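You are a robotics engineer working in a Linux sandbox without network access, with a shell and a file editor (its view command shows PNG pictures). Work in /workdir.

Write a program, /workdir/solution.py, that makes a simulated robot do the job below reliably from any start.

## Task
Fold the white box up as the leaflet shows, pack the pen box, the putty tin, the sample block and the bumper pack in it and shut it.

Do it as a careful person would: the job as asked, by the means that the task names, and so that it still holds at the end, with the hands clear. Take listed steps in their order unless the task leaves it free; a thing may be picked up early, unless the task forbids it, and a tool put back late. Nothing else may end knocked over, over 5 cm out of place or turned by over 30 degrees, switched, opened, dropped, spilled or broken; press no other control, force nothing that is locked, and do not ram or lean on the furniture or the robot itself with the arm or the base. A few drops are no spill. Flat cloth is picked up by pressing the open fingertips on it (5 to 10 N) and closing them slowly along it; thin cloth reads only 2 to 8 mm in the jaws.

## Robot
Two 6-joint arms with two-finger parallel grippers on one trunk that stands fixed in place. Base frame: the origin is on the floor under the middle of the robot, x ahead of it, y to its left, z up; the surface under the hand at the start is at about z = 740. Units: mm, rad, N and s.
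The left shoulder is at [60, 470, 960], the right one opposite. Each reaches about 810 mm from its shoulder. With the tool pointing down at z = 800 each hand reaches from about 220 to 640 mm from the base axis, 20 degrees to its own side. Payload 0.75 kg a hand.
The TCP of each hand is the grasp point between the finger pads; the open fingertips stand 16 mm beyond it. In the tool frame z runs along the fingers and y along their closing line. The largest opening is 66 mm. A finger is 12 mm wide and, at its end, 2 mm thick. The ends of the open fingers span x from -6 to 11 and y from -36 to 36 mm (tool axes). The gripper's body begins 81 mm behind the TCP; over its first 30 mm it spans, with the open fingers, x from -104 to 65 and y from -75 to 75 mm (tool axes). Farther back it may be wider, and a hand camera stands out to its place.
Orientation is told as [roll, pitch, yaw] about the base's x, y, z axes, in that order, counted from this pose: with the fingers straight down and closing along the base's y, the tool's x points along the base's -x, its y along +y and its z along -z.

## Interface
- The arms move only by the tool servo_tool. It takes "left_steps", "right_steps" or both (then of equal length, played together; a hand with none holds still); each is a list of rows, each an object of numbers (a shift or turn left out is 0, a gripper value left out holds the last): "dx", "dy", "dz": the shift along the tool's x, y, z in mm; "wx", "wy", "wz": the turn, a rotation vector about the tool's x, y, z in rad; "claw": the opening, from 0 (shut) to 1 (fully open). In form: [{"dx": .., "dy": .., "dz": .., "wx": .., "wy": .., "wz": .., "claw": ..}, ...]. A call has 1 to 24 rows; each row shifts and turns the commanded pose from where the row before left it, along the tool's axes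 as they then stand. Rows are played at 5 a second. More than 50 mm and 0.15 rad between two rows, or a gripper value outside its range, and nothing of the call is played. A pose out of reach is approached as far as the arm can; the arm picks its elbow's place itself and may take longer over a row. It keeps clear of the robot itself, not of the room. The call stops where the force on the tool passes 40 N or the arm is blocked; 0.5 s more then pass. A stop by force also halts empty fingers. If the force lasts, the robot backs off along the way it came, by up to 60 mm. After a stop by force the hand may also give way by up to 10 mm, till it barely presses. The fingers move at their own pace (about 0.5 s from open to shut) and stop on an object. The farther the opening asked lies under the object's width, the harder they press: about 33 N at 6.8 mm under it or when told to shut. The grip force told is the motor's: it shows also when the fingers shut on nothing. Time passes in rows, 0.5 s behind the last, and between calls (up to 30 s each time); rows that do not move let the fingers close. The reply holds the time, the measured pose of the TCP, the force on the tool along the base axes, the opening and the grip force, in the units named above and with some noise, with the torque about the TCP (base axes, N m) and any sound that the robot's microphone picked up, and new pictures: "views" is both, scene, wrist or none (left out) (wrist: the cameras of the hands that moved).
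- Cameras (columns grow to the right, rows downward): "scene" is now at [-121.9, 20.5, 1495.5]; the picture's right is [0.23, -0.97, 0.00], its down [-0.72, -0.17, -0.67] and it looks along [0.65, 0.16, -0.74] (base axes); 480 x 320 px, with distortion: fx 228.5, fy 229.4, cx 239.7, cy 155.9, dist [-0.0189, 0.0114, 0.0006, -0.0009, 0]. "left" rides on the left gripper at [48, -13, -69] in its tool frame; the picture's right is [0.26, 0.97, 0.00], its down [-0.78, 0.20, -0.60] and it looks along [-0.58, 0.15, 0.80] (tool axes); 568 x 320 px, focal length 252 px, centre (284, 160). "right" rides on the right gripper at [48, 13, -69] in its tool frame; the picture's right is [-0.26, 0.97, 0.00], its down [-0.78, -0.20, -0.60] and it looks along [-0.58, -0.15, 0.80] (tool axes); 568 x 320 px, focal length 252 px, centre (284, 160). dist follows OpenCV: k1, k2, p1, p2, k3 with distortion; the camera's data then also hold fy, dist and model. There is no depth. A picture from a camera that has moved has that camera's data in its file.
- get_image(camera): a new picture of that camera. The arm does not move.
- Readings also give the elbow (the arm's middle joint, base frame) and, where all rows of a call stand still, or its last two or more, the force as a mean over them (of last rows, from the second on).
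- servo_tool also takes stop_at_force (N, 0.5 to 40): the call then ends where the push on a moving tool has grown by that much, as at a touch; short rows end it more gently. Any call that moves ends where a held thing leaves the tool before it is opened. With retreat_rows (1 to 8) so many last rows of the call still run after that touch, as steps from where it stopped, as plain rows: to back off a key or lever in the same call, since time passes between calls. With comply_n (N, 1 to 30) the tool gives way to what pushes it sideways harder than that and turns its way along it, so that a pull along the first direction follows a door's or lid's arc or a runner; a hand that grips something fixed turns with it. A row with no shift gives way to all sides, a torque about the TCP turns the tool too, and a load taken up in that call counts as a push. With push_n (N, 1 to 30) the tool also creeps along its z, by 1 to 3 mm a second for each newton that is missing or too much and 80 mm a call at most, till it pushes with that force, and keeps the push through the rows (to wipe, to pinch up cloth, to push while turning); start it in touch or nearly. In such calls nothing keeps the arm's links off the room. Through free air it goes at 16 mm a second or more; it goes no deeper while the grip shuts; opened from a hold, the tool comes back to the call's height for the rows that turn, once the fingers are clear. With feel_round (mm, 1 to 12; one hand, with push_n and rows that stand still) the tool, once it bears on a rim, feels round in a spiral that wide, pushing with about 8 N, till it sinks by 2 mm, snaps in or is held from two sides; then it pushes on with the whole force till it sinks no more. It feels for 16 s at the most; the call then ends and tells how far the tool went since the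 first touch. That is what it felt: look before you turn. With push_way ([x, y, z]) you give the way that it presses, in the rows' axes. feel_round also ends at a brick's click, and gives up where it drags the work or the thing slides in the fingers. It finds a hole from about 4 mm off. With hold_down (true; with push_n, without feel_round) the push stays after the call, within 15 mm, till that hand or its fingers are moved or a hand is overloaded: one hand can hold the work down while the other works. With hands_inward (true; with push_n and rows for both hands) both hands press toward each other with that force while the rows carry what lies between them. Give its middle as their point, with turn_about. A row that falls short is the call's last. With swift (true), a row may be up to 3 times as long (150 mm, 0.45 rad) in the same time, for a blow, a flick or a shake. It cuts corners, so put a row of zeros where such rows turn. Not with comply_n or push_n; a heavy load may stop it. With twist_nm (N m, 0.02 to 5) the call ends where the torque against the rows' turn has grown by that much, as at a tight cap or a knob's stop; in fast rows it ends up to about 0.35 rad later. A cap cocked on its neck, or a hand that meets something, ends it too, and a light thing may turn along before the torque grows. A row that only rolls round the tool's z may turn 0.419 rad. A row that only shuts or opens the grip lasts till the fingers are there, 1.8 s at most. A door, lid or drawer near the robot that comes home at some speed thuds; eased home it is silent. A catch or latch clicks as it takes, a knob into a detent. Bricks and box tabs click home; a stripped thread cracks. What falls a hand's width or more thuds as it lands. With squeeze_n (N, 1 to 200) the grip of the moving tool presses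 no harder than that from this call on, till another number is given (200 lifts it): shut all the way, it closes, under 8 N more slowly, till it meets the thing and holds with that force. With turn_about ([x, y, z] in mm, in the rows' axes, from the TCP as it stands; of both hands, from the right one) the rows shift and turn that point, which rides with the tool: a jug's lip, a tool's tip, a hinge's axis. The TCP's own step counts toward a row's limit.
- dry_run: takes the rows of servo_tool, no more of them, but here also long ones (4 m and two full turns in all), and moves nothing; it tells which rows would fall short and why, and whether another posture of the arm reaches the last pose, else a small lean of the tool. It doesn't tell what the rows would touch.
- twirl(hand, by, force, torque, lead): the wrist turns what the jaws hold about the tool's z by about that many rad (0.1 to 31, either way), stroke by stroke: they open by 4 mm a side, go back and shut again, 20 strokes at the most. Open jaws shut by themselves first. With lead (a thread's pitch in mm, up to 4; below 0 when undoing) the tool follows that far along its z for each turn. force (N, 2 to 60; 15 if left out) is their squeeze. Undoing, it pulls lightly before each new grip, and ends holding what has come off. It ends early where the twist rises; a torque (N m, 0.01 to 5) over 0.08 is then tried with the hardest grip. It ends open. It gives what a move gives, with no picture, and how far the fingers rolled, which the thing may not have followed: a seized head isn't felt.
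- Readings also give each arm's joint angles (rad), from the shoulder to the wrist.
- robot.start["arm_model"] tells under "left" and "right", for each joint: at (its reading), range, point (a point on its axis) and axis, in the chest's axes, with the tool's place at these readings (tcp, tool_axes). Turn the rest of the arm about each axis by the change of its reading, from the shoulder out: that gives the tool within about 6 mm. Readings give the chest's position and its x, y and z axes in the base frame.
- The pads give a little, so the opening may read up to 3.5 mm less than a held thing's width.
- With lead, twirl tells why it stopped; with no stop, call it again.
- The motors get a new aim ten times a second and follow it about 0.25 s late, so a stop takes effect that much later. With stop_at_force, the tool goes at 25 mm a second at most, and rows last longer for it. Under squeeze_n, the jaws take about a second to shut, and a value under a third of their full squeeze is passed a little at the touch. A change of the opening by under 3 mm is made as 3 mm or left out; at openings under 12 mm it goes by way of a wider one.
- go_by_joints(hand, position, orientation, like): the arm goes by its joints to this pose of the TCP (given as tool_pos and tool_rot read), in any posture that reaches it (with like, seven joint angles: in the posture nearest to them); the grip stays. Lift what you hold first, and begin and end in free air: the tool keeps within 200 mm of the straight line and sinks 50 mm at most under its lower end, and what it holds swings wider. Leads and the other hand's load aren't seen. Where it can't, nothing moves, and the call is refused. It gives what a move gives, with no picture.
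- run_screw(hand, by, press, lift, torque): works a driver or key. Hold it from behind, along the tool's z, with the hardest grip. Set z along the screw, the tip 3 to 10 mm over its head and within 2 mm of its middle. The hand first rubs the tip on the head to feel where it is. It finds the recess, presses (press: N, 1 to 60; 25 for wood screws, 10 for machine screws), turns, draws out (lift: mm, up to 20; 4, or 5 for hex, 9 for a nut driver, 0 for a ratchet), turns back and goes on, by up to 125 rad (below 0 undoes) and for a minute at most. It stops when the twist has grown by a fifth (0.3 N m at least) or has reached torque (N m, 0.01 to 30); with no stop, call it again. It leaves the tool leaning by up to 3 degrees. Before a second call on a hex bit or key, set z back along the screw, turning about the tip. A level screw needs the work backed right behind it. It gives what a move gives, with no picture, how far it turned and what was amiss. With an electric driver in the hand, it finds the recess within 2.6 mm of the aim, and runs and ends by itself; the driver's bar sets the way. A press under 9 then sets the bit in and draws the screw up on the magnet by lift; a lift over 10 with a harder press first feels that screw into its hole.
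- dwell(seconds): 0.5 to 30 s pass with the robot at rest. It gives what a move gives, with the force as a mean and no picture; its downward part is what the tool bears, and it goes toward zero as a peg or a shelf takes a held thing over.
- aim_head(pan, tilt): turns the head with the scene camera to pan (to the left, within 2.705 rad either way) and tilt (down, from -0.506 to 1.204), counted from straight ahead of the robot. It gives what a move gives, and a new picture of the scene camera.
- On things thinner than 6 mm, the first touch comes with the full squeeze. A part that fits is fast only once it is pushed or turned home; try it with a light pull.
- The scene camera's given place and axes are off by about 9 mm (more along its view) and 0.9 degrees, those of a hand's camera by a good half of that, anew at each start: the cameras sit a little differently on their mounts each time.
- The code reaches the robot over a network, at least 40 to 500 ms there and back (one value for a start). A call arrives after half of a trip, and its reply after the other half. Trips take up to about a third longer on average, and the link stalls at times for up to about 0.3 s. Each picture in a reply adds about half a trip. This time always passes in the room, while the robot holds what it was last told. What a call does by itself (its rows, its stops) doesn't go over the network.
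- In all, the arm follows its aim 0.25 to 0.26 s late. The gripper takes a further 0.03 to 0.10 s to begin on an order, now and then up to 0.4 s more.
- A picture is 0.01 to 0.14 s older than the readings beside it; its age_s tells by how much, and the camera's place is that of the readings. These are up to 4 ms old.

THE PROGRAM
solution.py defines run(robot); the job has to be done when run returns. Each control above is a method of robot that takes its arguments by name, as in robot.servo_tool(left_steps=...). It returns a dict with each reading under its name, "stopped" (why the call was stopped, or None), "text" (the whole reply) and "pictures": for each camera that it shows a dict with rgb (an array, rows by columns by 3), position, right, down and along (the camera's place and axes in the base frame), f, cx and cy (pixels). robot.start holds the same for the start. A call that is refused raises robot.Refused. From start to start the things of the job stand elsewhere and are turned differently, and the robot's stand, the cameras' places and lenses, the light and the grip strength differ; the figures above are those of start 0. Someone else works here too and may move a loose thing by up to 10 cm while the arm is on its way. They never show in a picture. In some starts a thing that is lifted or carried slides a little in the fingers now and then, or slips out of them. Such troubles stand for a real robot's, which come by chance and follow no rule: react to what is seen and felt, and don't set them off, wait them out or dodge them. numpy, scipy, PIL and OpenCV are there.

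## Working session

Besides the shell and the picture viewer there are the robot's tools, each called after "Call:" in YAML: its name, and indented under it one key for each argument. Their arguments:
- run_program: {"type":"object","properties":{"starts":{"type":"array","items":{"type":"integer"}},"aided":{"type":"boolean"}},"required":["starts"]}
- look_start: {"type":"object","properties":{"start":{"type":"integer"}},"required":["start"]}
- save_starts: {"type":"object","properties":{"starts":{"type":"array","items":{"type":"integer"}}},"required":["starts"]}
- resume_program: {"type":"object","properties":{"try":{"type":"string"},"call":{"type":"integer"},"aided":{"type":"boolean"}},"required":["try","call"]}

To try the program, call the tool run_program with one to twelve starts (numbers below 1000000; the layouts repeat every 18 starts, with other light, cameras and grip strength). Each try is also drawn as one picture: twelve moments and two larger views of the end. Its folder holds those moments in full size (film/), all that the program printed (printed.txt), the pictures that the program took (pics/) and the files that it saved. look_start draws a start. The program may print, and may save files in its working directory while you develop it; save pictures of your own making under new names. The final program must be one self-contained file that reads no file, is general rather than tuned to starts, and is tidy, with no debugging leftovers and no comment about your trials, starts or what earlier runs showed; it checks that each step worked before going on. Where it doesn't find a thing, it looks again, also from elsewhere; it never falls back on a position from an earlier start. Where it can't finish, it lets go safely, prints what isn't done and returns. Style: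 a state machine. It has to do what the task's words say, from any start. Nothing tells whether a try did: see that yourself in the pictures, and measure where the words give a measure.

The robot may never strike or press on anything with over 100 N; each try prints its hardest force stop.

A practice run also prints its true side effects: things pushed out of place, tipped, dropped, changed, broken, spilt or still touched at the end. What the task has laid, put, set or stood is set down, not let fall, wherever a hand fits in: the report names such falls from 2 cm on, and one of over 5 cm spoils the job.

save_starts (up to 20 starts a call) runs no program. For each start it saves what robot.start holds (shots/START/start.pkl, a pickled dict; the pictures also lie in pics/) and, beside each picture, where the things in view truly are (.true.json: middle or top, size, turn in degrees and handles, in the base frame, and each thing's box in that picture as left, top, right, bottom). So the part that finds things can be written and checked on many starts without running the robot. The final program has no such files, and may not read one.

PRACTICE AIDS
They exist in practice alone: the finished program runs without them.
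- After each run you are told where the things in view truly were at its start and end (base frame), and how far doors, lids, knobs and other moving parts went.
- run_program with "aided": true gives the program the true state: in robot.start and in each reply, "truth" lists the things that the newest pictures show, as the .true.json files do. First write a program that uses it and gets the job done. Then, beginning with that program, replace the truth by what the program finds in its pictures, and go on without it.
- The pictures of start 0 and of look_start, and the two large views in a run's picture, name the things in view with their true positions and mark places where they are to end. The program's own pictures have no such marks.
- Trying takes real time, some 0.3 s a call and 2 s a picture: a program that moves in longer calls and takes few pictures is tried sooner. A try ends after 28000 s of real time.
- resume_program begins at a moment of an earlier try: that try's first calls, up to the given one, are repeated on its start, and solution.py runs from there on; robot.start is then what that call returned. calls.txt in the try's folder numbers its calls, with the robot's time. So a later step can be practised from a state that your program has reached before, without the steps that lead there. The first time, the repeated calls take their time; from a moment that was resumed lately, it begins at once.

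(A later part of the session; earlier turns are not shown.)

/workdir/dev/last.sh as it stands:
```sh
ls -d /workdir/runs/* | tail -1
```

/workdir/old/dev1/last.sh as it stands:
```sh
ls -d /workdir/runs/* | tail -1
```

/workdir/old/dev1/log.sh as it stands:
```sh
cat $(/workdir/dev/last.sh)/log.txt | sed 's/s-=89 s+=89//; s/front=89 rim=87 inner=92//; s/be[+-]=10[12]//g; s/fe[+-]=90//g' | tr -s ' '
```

```bash
cd /workdir; cat src/40_vision.py; cat dev/aided.py dev/harness.py dev/build.py dev/dry.py dev/sum.sh dev/log.sh dev/sub.py
```

```text
# ---------------------------------------------------------------- seeing

ARM_ERRORS = vec(.012, .012, .012, .035, .02, .05, .005, .008, 5, 4, 5, .007, .007, .007)
HEAD_ERRORS = vec(6, 6, 9, .012, .012, .012)


def camera_mount(hand):
    s = -SIDE[hand]
    return Pose((47.9, 12.8 * s, -69), frame(vec(-0.5767, -0.1527 * s, 0.8025), vec(-0.7759, -0.2052 * s, -0.5966)))


def nudge(errors):
    return Pose(errors[:3], turn(errors[3:]))


class View:
    """A picture with its camera; arm is None for the scene camera."""

    def __init__(self, picture, arm, head_errors):
        self.arm, self.rgb = arm, np.asarray(picture["rgb"], np.uint8)
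        self.focal = vec(picture["f"], picture.get("fy", picture["f"]))
        self.centre = vec(picture["cx"], picture["cy"]) - 0.5
        self.dist = picture.get("dist")
        self.given = Pose(picture["position"], frame(np.array(picture["along"]), np.array(picture["down"])))
        if arm:
            self.q, self.opening = arm.read_joints(), max(arm.opening(), 0.0)
        self.camera = self.true_camera(arm.errors if arm else head_errors)
        smooth = cv2.GaussianBlur(self.rgb.astype(np.float32), (0, 0), 0.8 if arm else 0.5)
        self.blue, self.value = np.ascontiguousarray(smooth[..., 2]), smooth.max(2)
        self.paleness = smooth[..., 2] / (smooth[..., 0] + 1)
        self.bright = np.percentile(self.value, 95)
        size = 5 if arm else 2
        dark = cv2.morphologyEx(np.uint8(self.value < (0.33 if arm else 0.5) * self.bright), cv2.MORPH_OPEN,
                                np.ones((size + 1, size + 1)))
        self.hidden = cv2.dilate(dark, np.ones((2 * size + 1, 2 * size + 1)))

    def true_mount(self, errors):
        return camera_mount(self.arm.name) @ nudge(errors[8:])

    def true_camera(self, errors):
        if not self.arm:
            return self.given @ nudge(errors)
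        return forward(self.arm.name, self.q + self.arm.offsets(self.q, errors)) @ self.true_mount(errors)

    def project(self, points, camera=None):
        local = (camera or self.camera).back(points)
        xy = local[..., :2] / np.maximum(local[..., 2:], 1.0)
        if self.dist is not None:
            k1, k2, p1, p2 = self.dist[:4]
            r2 = np.minimum((xy ** 2).sum(-1, keepdims=True), 4.0)
            xy = (xy * (1 + k1 * r2 + k2 * r2 ** 2) + 2 * xy.prod(-1, keepdims=True) * (p1, p2)
                  + (r2 + 2 * xy ** 2) * (p2, p1))
        return xy * self.focal + self.centre


def sample(image, pixels, outside=0):
    pixels = np.clip(pixels, -1e4, 1e4).astype(np.float32)
    flat = pixels.ndim == 2
    pixels = pixels[None] if flat else pixels
    found = cv2.remap(image, pixels[..., 0], pixels[..., 1], cv2.INTER_LINEAR, borderValue=outside)
    return found[0] if flat else found


def find_steps(image, hidden, pixels, normals, reach, least):
    """Along each normal, where the picture darkens most: whether there is such a step, and its pixel."""
    offsets = np.arange(-reach - 2, reach + 3)
    lines = pixels[:, None] + normals[:, None] * offsets[:, None]
    profile = sample(image, lines)
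    blind = sample(hidden, lines, 255) > 0
    blind = blind[:, :-2] | blind[:, 2:]
    fall = profile[:, :-2] - profile[:, 2:]
    k = np.argmax((fall * ~blind * (1 - 0.3 * (offsets[1:-1] / reach) ** 2))[:, 1:-1], 1) + 1
    rows = np.arange(len(k))
    a, b, c = fall[rows, k - 1], fall[rows, k], fall[rows, k + 1]
    shift = offsets[k + 1] + np.clip(0.5 * (a - c) / (a - 2 * b + c - 1e-6), -1, 1)
    found = (b > least) & (b >= a) & (b >= c) & ~blind[rows, k] & ~blind[:, reach + 1]
    return found, pixels + normals * shift[:, None]


def solve(blocks, x, prior, spread, scale, rounds=3):
    """Robust Gauss-Newton. Each block is (indices of the unknowns that it depends on, function of x)."""
    x = x.copy()
    for _ in range(rounds):
        H, g = np.diag(spread ** -2.0), (x - prior) / spread ** 2
        for indices, misses in blocks:
            r = misses(x)
            if not len(r):
                continue
            J = np.empty((len(r), len(indices)))
            for column, i in enumerate(indices):
                moved = x.copy()
                moved[i] += spread[i] * 1e-3
                J[:, column] = (misses(moved) - r) / (spread[i] * 1e-3)
            weight = 0.15 / (scale ** 2 + r ** 2)
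            H[np.ix_(indices, indices)] += J.T @ (J * weight[:, None])
            g[indices] += J.T @ (r * weight)
        x -= np.linalg.solve(H, g)
    return x, np.sqrt(np.diag(np.linalg.inv(H)))


def table_map(view, height, cell):
    """The picture laid out on a level plane, with each cell's place."""
    x, y = np.meshgrid(np.arange(0, 900, cell), np.arange(-750, 750, cell), indexing="ij")
    places = np.dstack([x, y, np.full(x.shape, height)]).astype(float)
    return sample(view.rgb, view.project(places)).astype(np.float32), places


def find_blank(view):
    """The flat blank in a picture of the scene, or None."""
    cell = 5
    colour, places = table_map(view, CARD, cell)
    paleness = colour[..., 2] / (colour[..., 0] + 1)
    middle = (abs(places[..., 0] - 450) < 220) & (abs(places[..., 1]) < 420)
    white_level = np.percentile(colour[middle, 2], 95)
    lit = colour[..., 0] > 0.6 * white_level
    split = cv2.threshold(np.uint8(np.clip(paleness[middle & lit] * 200, 0, 255)), 0, 1, cv2.THRESH_OTSU)[0] / 200
    white = np.float32((paleness > split) & (colour[..., 2] > 0.78 * white_level))
    wood = np.float32(lit & (paleness <= split))
    half, best = 70, (0.0, None)
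    pad = lambda image: np.pad(image, half)
    for yaw in rad(np.arange(-180, 180, 3)):
        shape = np.zeros((2 * half + 1, 2 * half + 1), np.float32)
        for _, _, _, outline in PANELS.values():
            corners = ((outline - (0, 85, 0)) @ rot_z(yaw).T)[:, 1::-1] / cell + half
            cv2.fillConvexPoly(shape, np.int32(corners * 16), 1.0, shift=4)
        border = cv2.dilate(shape, np.ones((7, 7))) - shape
        score = (cv2.matchTemplate(pad(white - 2 * wood), shape, cv2.TM_CCORR)
                 - 2 * cv2.matchTemplate(pad(white), border, cv2.TM_CCORR)) / shape.sum()
        at = np.unravel_index(score.argmax(), score.shape)
        if score[at] > best[0]:
            x, y, _ = places[at] - rot_z(yaw) @ (0, 85, 0)
            best = (score[at], Box((x, y, yaw), 1) if np.cos(yaw) > 0 else Box((x, y, wrap(yaw + np.pi)), -1))
    return best[1] if best[0] > 0.35 else None


def edge_pixels(view, frames, camera=None):
    """The cut edges in a picture: pixels, outward normals, and how many pixels a millimetre of card covers."""
    pixels = view.project(placed(frames), camera)
    normals = unit(view.project(placed(frames, EDGE_POINT + EDGE_ALONG), camera) - pixels)[:, ::-1] * (1, -1)
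    outward = view.project(placed(frames, EDGE_POINT + np.cross(EDGE_ALONG, UP)), camera) - pixels
    gain = (outward * normals).sum(1)
    return pixels, normals * np.sign(gain)[:, None], abs(gain)


def finger_edges(hand, opening):
    """Points on the fingers' outline as the hand's camera sees it, and the outline's direction there."""
    corners = np.array([(17.25, 18.22, -25), (8.85, 0.66, 15.9), (8.85, -0.11, 15.9), (-1.31, -0.11, 15.9),
                        (-15.5, 3.7, -25)]) + (0, opening / 2, 0)
    points, along = [], []
    for s in (1, -1):
        for a, b, count in [(0, 1, 14), (2, 3, 6), (3, 4, 14)][:3 if opening > 40 else 1]:
            a, b = corners[a] * (1, s, 1), corners[b] * (1, s, 1)
            points += list(np.linspace(a, b, count + 2)[1:-1])
            along += [s * unit(b - a)] * count
    return np.array(points), np.array(along)


def calibrate(views, arms, box):
    """Fit the arms' and the cameras' errors and the flat blank's place to pictures of the blank and the fingers.

    Returns the scene camera's errors and the median miss in pixels."""
    spread = np.concatenate([(30, 30, 0.1), HEAD_ERRORS] + [ARM_ERRORS] * len(arms))
    prior = np.concatenate([box.place, np.zeros(len(spread) - 3)])
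    share = {None: np.arange(3, 9), **{arm: 9 + 14 * i + np.arange(14) for i, arm in enumerate(arms)}}

    def blank_block(view, x, reach):
        own = share[view.arm]
        camera, frames = view.true_camera(x[own]), box.moved(x[:3]).frames()
        pixels, normals, gain = edge_pixels(view, frames, camera)
        found, seen = find_steps(view.blue, view.hidden, pixels, normals, reach, 0.08 * view.bright)
        found &= (gain * EDGE_FREE > 4) & (camera.back(placed(frames))[:, 2] > 20)
        flat, normals, seen = EDGE_POINT[found] + 0.8 * UP, normals[found], seen[found]
        return np.r_[0:3, own], lambda x: (
            (view.project(box.moved(x[:3]).pose()(flat), view.true_camera(x[own])) - seen) * normals).sum(1)

    def finger_block(view, x, reach):
        own = share[view.arm]
        points, along = finger_edges(view.arm.name, view.opening)
        pixels = view.project(points, view.true_mount(x[own]))
        normals = unit(view.project(points + along, view.true_mount(x[own])) - pixels)[:, ::-1] * (1, -1)
        shade = np.minimum(view.value, (0.45 if reach > 4 else 1.0) * view.bright).astype(np.float32)
        found, seen = find_steps(shade, np.zeros_like(view.hidden), pixels, normals, reach, 0.08 * view.bright)
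        points, normals, seen = points[found], normals[found], seen[found]
        return own[8:], lambda x: 0.5 * ((view.project(points, view.true_mount(x[own])) - seen) * normals).sum(1)

    x = prior.copy()
    for reach in (6, 4, 3):
        x, _ = solve([blank_block(view, x, reach) for view in views if not view.arm], x, prior, spread, reach / 4)
    for reach in (40, 32, 24, 16, 10, 6, 4):
        blanks = [blank_block(view, x, reach if view.arm else 3) for view in views]
        fingers = [finger_block(view, x, reach) for view in views if view.arm]
        x, _ = solve(blanks + fingers, x, prior, spread, reach / 6)
    box.place = x[:3]
    for arm in arms:
        arm.errors = x[share[arm]]
        arm.q = arm.joints()
    worst = max(np.median(abs(np.concatenate([misses(x) for view, (_, misses) in zip(views, blanks)
                                              if view.arm is arm] + [[99.0]]))) for arm in arms)
    return x[3:9], worst
def track(views,box,creases):
    DEV.views[-1]['track']=([v.n for v in views],creases,pickled(box))
    b=gauged(true_box(box.side,set().union(*[v.fresh for v in views])));DEV.views[-1]['true']=pickled(b);return b
def find_leaflet(view,box): return Pose((max(box.place[0]+200,625),0,TABLE))
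def _fb(self): v=self.view();self.box=track([v],self.box,())
Job.find_blank=_fb
def _ft(self):
    self.view();DEV.views[-1]['find']=1
    for n in SIZES: self.things[n]=true_thing(n)
Job.find_things=_ft
def _la(self,arm,name):
    self.travel(arm,viewpoint(arm,self.things[name].pose.p,self.obstacles(arm),220));self.view(arm);DEV.views[-1]['thing']=name
    self.things[name]=true_thing(name);return self.things[name]
Job.look_at=_la
def _st(self,arm,thing):
    self.view(arm);DEV.views[-1]['check']=thing.name;return norm(true_thing(thing.name).pose.p-thing.pose.p)<3
Job.still_there=_st


# ---- development harness
import pickle, base64, time, traceback
np.set_printoptions(precision=1,suppress=True,linewidth=200,legacy='1.25')
LOG=open('log.txt','w')
def note(*a): print(*a,file=LOG,flush=True)
def TRUE():
    l,r=('near','far')[::DEV.job.box.side if DEV.job and DEV.job.box else 1]
    d={'front wall':'front','wall top':'rim','inner wall':'inner','back wall':'back','lid':'lid','lid flap':'flap'}
    return {**{f'{a} {k}':f'{b} {v}' for k,v in (('side','side'),('front ear','front ear'),('back ear','back ear'),('lid wing','wing')) for a,b in(('left',l),('right',r))},**d}
SHORT=lambda n:n.replace('near ','n').replace('far ','f').replace('front ear','fe').replace('back ear','be').replace('side','s').replace('wing','w')
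class DEV: n=0; truth={}; fresh=set(); job=None; snaps={}; views=[]; said={}; gauge=None; stop=None; tries=1; eyes=False; state=''
def true_angles(fresh=False): return {v:DEV.truth['white box '+k]['now'] for k,v in TRUE().items() if 'white box '+k in (DEV.fresh if fresh else DEV.truth)}
def tsum(full=False):
    now={SHORT(k):round(v) for k,v in true_angles().items()};b=DEV.truth.get('white box')
    if b: now['B']='(%.0f,%.0f,y%.0f,t%.0f)'%(*b['centre'][:2],b['yaw'],b['tilt'])
    for n in SIZES:
        t=DEV.truth.get(n)
        if t and not full: now[n[:3]]='(%.0f,%.0f,%.0f,y%.0f,t%.0f)'%(*t['centre'],t['yaw'],t['tilt'])
    s=' '.join(f'{k}={v}' for k,v in now.items() if (v not in(0,1,-1) if full else v!=DEV.said.get(k,0)))
    DEV.said.update(now);return s
def pickled(v):
    if isinstance(v,Arm): return ('@arm',v.name)
    if isinstance(v,dict): return {pickled(k):pickled(x) for k,x in v.items()}
    if isinstance(v,list): return [pickled(x) for x in v]
    if isinstance(v,np.ndarray): return v.copy()
    if type(v).__name__ in('Pose','Box','Thing'): return ('@obj',type(v).__name__,pickled(v.__dict__))
    return v
def unpickled(v,job=None):
    if isinstance(v,tuple) and len(v) and isinstance(v[0],str) and v[0]=='@arm': return job.rig.arms[v[1]]
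    if isinstance(v,tuple) and len(v) and isinstance(v[0],str) and v[0]=='@obj':
        c=globals()[v[1]];o=c.__new__(c);o.__dict__.update(unpickled(v[2],job));return o
    if isinstance(v,dict): return {unpickled(k,job):unpickled(x,job) for k,x in v.items()}
    if isinstance(v,list): return [unpickled(x,job) for x in v]
    return v
def mark(name):
    job=DEV.job
    job.rig.call('dwell',seconds=0.5)
    while name in DEV.snaps: name+='+'
    DEV.snaps[name]={'n':DEV.n,'job':pickled({k:v for k,v in job.__dict__.items() if k!='rig'}),'arms':{h:pickled({k:v for k,v in a.__dict__.items() if k!='rig'}) for h,a in job.rig.arms.items()},'truth':dict(DEV.truth),'gauge':pickled(DEV.gauge),'state':name.rstrip('+')}
    pickle.dump(DEV.snaps,open('snaps.pkl','wb'));note('====',name,'call',DEV.n,'t',round(job.rig.reply['time']),tsum(True))
def absorb(r):
    if 'truth' in r: DEV.fresh={t['name'] for t in r['truth']};DEV.truth.update({t['name']:t for t in r['truth']})
_call=Rig.call
def _logged(self,control,**kw):
    r=_call(self,control,**kw);DEV.n+=1;absorb(r)
    extra=[l for l in r['text'].split('\n') if 'heard' in l];s=''
    for h,a in self.arms.items():
        if h+'_steps' in kw:
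            m,w=a.pose(),a.aim();B=DEV.job.box.pose() if DEV.job.box else Pose();I=lambda v:','.join('%.0f'%x for x in v)
            s+=f"{h[0].upper()}{len(kw[h+'_steps'])} {I(B.back(m(fingertip())))} e{I((m(fingertip())-w(fingertip()))@B.R)} P{I(a.push@B.R)} F{I(a.force()@B.R)} o{a.opening():.0f} g{r[h+'_grasp_force']:.0f}".replace('-0','0').replace(' P0,0,0','')
    t=tsum()
    if s or t or extra: note('',DEV.n,s or control,'STOP '+r['stopped'][:85] if r['stopped'] else '',*extra,t)
    return r
Rig.call=_logged
_view=Job.view
def _seen(self,arm=None):
    v=_view(self,arm);v.n=DEV.n;v.fresh=set(DEV.fresh)
    DEV.views.append({'n':DEV.n,'state':DEV.state,'arm':arm and arm.name,'png':cv2.imencode('.jpg',v.rgb[...,::-1],[1,97,cv2.IMWRITE_JPEG_SAMPLING_FACTOR,cv2.IMWRITE_JPEG_SAMPLING_FACTOR_444])[1],'cam':{'f':v.focal[0],'fy':v.focal[1],'cx':v.centre[0]+.5,'cy':v.centre[1]+.5,'dist':v.dist,'position':v.given.p,'along':v.given.R[:,2],'down':v.given.R[:,1]},'reply':{k:x for k,x in self.rig.reply.items() if k not in('pictures','truth','text')},'errors':{h:a.errors.copy() for h,a in self.rig.arms.items()},'head':self.head_errors.copy(),'box':pickled(self.box),'things':pickled(self.things),'leaflet':pickled(self.leaflet),'truth':dict(DEV.truth),'fresh':set(DEV.fresh),'push':arm and arm.push})
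    return v
Job.view=_seen
_best=Job.best
def _noted(self,arm,stroke,*c):
    o=_best(self,arm,stroke,*c);note('  best',arm.name[0],stroke.__qualname__.replace('.<locals>',''),o,round(self.obstacles(arm).ease(stroke(*o)),2));return o
Job.best=_noted
def true_box(side,fresh):
    A=[];Bp=[];Z=Box((0,0,0),side,true_angles())
    for k,v in TRUE().items():
        if 'white box '+k in fresh and PANELS[v][0]=='base': A.append(Z.crease(v).p[:2]);Bp.append(DEV.truth['white box '+k]['pivot'][:2])
    for k in ('lid','lid flap'):
        if {'white box '+k,'white box lid','white box back wall'}<=fresh: A.append(Z.crease(TRUE()[k]).p[:2]);Bp.append(DEV.truth['white box '+k]['pivot'][:2])
    b=DEV.truth['white box'];c=np.array(b['centre'][:2]);place=vec(*c,wrap(rad(b['yaw'])+(side<0)*np.pi))
    if len(A)>=3:
        A=np.array(A);Bp=np.array(Bp);a,b=A-A.mean(0),Bp-Bp.mean(0)
        yaw=np.arctan2((a[:,0]*b[:,1]-a[:,1]*b[:,0]).sum(),(a*b).sum());place=vec(*(Bp.mean(0)-rot_z(yaw)[:2,:2]@A.mean(0)),yaw)
    return Box(place,side,true_angles())
def gauged(box):
    P=DEV.gauge@box.pose();return box.moved((*P.p[:2],np.arctan2(P.R[1,0],P.R[0,0])))
def true_thing(name):
    t=DEV.truth[name];return Thing(name,(DEV.gauge or Pose())@Pose(t['centre'],rot_z(rad(t['yaw']))))
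_calibrate=calibrate
def calibrate(views,arms,box):
    r=_calibrate(views,arms,box)
    if DEV.truth: DEV.gauge=box.pose()@true_box(box.side,DEV.fresh).pose().inverse()
    note('  calibrated',round(r[1],2),box.place[:2],DEV.gauge and DEV.gauge(box.pose().p)-box.pose().p);return r
def run(robot):
    job=DEV.job=Job(robot);absorb(robot.start);state=survey;failures=collections.Counter()
    s=SNAP and pickle.loads(base64.b64decode(SNAP))
    if s and robot.start.get('time',1)>0:
        job.__dict__.update(unpickled(s['job'],job));DEV.n=s['n'];DEV.truth=s['truth'];DEV.gauge=unpickled(s['gauge']);state=globals()[s['state']]
        for h,a in job.rig.arms.items(): a.__dict__.update(unpickled(s['arms'][h],job))
    first=True
    while state:
        DEV.state=state.__name__
        if not first: mark(state.__name__)
        first=False
        if state.__name__==DEV.stop: break
        try: state=state(job)
        except (Trouble,robot.Refused) as trouble:
            note('!!!!',DEV.state,DEV.n,repr(trouble)[:200],[f'{f.name}:{f.lineno}' for f in traceback.extract_tb(trouble.__traceback__)[1:4]],tsum(True));failures[state]+=1
            if failures[state]>=DEV.tries: job.view();job.view(job.arms[0]);job.view(job.arms[1]);break
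            back_off(job);state=getattr(trouble,'then',None) or state
        except Exception: note('!!!!',traceback.format_exc()[-700:]);break
    else: mark('end')
    pickle.dump(DEV.views,open('views.pkl','wb'))
# usage: build.py [-r runprefix mark] [-a] [code ...]   (no args: the final program)
import sys,glob,pickle,base64
s=''.join(open(f).read() for f in sorted(glob.glob('/workdir/src/*.py')))
a=sys.argv[1:];snap=None
if a:
    s+=open('/workdir/dev/harness.py').read()
    if a[0]=='-r':
        d=glob.glob('/workdir/runs/'+a[1]+'*')[0]
        m=pickle.load(open(d+'/snaps.pkl','rb'))[a[2]];snap=base64.b64encode(pickle.dumps(m));print('resume',d,'call',m['n']);a=a[3:]
    for x in a: s+=open('/workdir/dev/aided.py').read() if x=='-a' else open(x).read() if x.endswith('.py') else x+'\n'
    s+=f'\nSNAP={snap!r}\n'
compile(s,'solution.py','exec');open('/workdir/solution.py','w').write(s)
# kinematic dry run of the whole program: dry.py layout [x y]
import os,sys,glob,pickle,json
os.chdir('/tmp')
src=''.join(open(f).read() for f in sorted(glob.glob('/workdir/src/*.py')));open('/tmp/dry_src.py','w').write(src)
exec(compile(src,'/tmp/dry_src.py','exec'))
np.set_printoptions(precision=1,suppress=True,linewidth=200,legacy='1.25')
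class Fake:
    Refused=KeyError
    def __init__(s,r): s.start=r
n=int(sys.argv[1]);T=[0,0];truth={}
for f in glob.glob(f'/workdir/shots/{n}/pics/*.true.json'):
    j=json.load(open(f))
    for t in j if isinstance(j,list) else j['things']: truth[t['name']]=t
def call(self,control,**kw):
    r=dict(self.reply);r['stopped']=None;r['text']='heard: click, click';T[1]+=1
    T[0]+=kw.get('seconds',0.8)+0.2*max([len(v) for k,v in kw.items() if k.endswith('_steps')]+[0]);r['time']=T[0]
    for h,a in self.arms.items():
        for row in kw.get(h+'_steps',[]):
            if norm([row[k] for k in('dx','dy','dz')])>50 or norm([row[k] for k in('wx','wy','wz')])>.15: import traceback;print('ROW TOO LONG',kw[h+'_steps'].index(row),[f'{f.name}:{f.lineno}' for f in traceback.extract_stack()[1:-1]])
        r[h+'_joint angles']=np.insert(a.q,2,0);r[h+'_ft_force']=-a.push;r[h+'_opening']=a.jaws
    self.reply=r;return r
Rig.call=call
def why(job,arm,keys):
    o=job.obstacles(arm)
    for k in keys:
        q=posture(arm.name,k.pose)
        if q is None: print('  far');continue
        t,b,r=o.gaps(q,k.opening,k.box)
        if o.ease([k])<.6: print('    ',k.pose.p.round(),deg(q).round(),in_range(q),'table %.0f box %.0f(%d) rest %.0f(%d)'%(t[FINGERS:].min(),b[FINGERS:].min(),b[FINGERS:].argmin(),r.min(),r.argmin()-FINGERS))
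_b=Job.best
def b2(self,arm,stroke,*c):
    try: o=_b(self,arm,stroke,*c)
    except Trouble:
        for o in list(itertools.product(*c))[:2]: print(o);why(self,arm,stroke(*o))
        raise
    e=self.obstacles(arm).ease(stroke(*o))
    if e<.9 or V: print('  ',arm.name[0],stroke.__qualname__.replace('.<locals>',''),o,round(e,2))
    if e<.4 and V: why(self,arm,stroke(*o))
    return o
Job.best=b2;V=os.environ.get('V')
Job.view=lambda s,a=None:None;track=lambda v,b,c,*a,**k:b
def require(c,m,*a,**k): pass
Job.find_blank=Job.find_things=lambda s,*a:None;Job.still_there=lambda *a:True
def _la(self,arm,name): self.travel(arm,viewpoint(arm,self.things[name].pose.p,self.obstacles(arm),220));return self.things[name]
Job.look_at=_la
job=Job(Fake(pickle.load(open(f'/workdir/shots/{n}/start.pkl','rb'))))
for a in job.arms: a.q=a.drive=posture(a.name,REST[a.name]);a.told=REST[a.name]
b=truth['white box'];side=1 if abs(b['yaw'])<90 else -1;job.box=Box((*b['centre'][:2],wrap(rad(b['yaw'])+(side<0)*np.pi)),side)
job.things={k:Thing(k,Pose(truth[k]['centre'],rot_z(rad(truth[k]['yaw'])))) for k in SIZES}
X,Y=map(float,sys.argv[2:4]) if len(sys.argv)>3 else (420,-20)
job.leaflet=Pose((max(job.box.place[0]+205,625),0,TABLE));job.station=vec(X,Y*side,0);job.rig.call('x');state=clear_table
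print('shift',first_place(job)-job.box.place)
import time;t0=time.time()
while state:
    if V: print(state.__name__,round(T[0]),T[1],round(time.time()-t0))
    state=state(job)
print('done',T,time.time()-t0)
# usage: sum.sh n  : outcome of the last n runs
for d in $(ls -d /workdir/runs/* | tail -${1:-1}); do echo "## $(basename $d)"; grep '^!!!!' -A${2:-0} $d/log.txt | grep -v '^--' | cut -c1-330; grep '^====' $d/log.txt | tail -1; done
# usage: log.sh [run|-] [from-state [to-state]]
d=$(ls -d /workdir/runs/${1#-}* | tail -1); echo $d
if [ -n "$2" ]; then sed -n "/^==== $2/,/^==== ${3:-zzz}/p" $d/log.txt; else cat $d/log.txt; fi | tr -s ' '
import glob
def sub(p,*pairs):
    p=(glob.glob('/workdir/src/'+p+'*')+glob.glob('/workdir/dev/'+p+'*'))[0];s=open(p).read()
    for a,b in zip(pairs[::2],pairs[1::2]):
        if isinstance(a,tuple):
            i=s.index(a[0]);j=s.index(a[1],i+1) if a[1] else len(s);s=s[:i]+b+s[j:]
        else:
            assert a in s,(p,a);s=s.replace(a,b)
    open(p,'w').write(s)
```

```bash
cd /workdir; bash dev/log.sh 091_start3 raise_near_side; bash dev/log.sh 091_start1 raise_near_side; ls runs | tail -5; du -sh runs
```

```text
/workdir/runs/091_start3
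==== raise_near_side call 73 t 157 B=(435,-20,y3,t0)
 best r raise_near_side.<lambda> (-10, -36, 1) 1.0
 74 R22 108,22,30 e-4,3,0 F-6,-4,1 o0 g20 
 75 R4 107,23,5 e-4,4,0 F-7,-4,2 o0 g20 
 76 R3 108,23,4 e-4,4,-1 P0,0,-20 F4,3,18 o0 g20 
 77 R1 108,23,4 e-4,4,-1 P0,0,-26 F4,3,24 o0 g19 
 78 R1 108,23,4 e-4,4,-1 P0,0,-29 F2,4,28 o0 g20 
 79 L15 -108,147,126 e-2,1,0 F-3,2,1 o66 g0 
 best l raise_near_side.<lambda> (-20, -1) 1.0
 83 L8 -116,11,24 e-2,0,-1 F-2,4,1 o66 g0 
 84 L3 -115,10,6 e-1,0,-1 F-1,4,1 o66 g0 
 85 L1 -115,11,5 e-1,0,0 P0,0,-7 F1,-1,12 o66 g0 
 86 L4 -107,11,5 e-1,1,0 P7,0,-3 F-11,5,6 o66 g0 
 87 L5 -107,12,28 e-1,1,-3 P8,0,0 F-9,-1,-3 o66 g0 ns=1 fs=6 front=1 back=2 B=(435,-20,y3,t5)
 88 L8 -97,11,77 e0,0,-2 P8,0,-2 F-6,-5,-1 o66 g0 ns=5 fs=16 fbe=1 front=2 back=5 B=(439,-20,y3,t16)
 89 L9 -79,10,132 e-8,-1,-3 P4,0,-2 F-6,-1,0 o66 g0 fs=29 front=3 back=9 B=(446,-20,y3,t29)
 90 L8 -36,13,175 e3,2,3 P1,0,0 F0,1,0 o66 g0 ns=1 fs=4 fw=2 front=1 back=1 B=(435,-23,y4,t4)
 91 L8 -64,16,149 e0,0,1 F0,0,2 o0 g20 
 92 L4 -64,16,149 e0,0,0 F1,-1,1 o0 g20 
!!!! raise_near_side 92 Trouble('the near side is not in the jaws') ['raise_near_side:1267', 'pinch:1063', 'require:986'] fs=4 fw=2 B=(435,-23,y4,t4)
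/workdir/runs/091_start1
==== raise_near_side call 90 t 192 B=(420,46,y-162,t0)
 best l raise_near_side.<lambda> (0, -28, 1) 1.0
 91 L21 110,21,30 e0,1,1 F-3,-4,1 o0 g25 
 92 L4 111,20,6 e2,1,3 F-2,-2,2 o0 g26 
 93 L3 111,20,4 e1,0,0 P0,0,-20 F5,4,19 o0 g26 
 94 L1 111,20,3 e1,0,-1 P0,0,-26 F3,3,28 o0 g26 
 95 R14 -145,127,125 e1,-2,-2 F-3,2,1 o66 g0 
 best r raise_near_side.<lambda> (-20, -1) 0.7
 99 R10 -114,10,24 e0,-1,0 F-4,3,2 o66 g0 
 100 R3 -114,10,7 e0,0,1 F-3,2,2 o66 g0 
 101 R1 -114,10,4 e0,0,-1 P0,0,-7 F2,1,14 o66 g0 
 102 R4 -107,10,6 e-1,0,1 P7,0,-3 F-12,5,5 o66 g0 
 103 R5 -104,10,31 e1,0,-1 P8,0,0 F-9,0,-2 o66 g1 fs=5 ns=2 front=1 back=2 B=(420,47,y-162,t5)
 104 R8 -88,14,81 e9,4,1 P8,0,-2 F-1,1,1 o66 g0 STOP stopped in row 8 (left hand): the force on the tool passed its limit at 40 N (the rea fs=0 ns=0 ffe=1 nfe=1 fbe=1 nbe=1 front=0 back=0 B=(420,47,y-163,t0)
!!!! raise_near_side 104 Stopped('stopped in row 8 (left hand): the force on the tool passed its limit at 40 N (the readings are from after the stop); the commanded pose is now the measured one') ['raise_near_side:1265', 'follow:371', 'play:356'] B=(420,47,y-163,t0)
089_start3
090_start1
090_start3
091_start1
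091_start3
860M	runs
```

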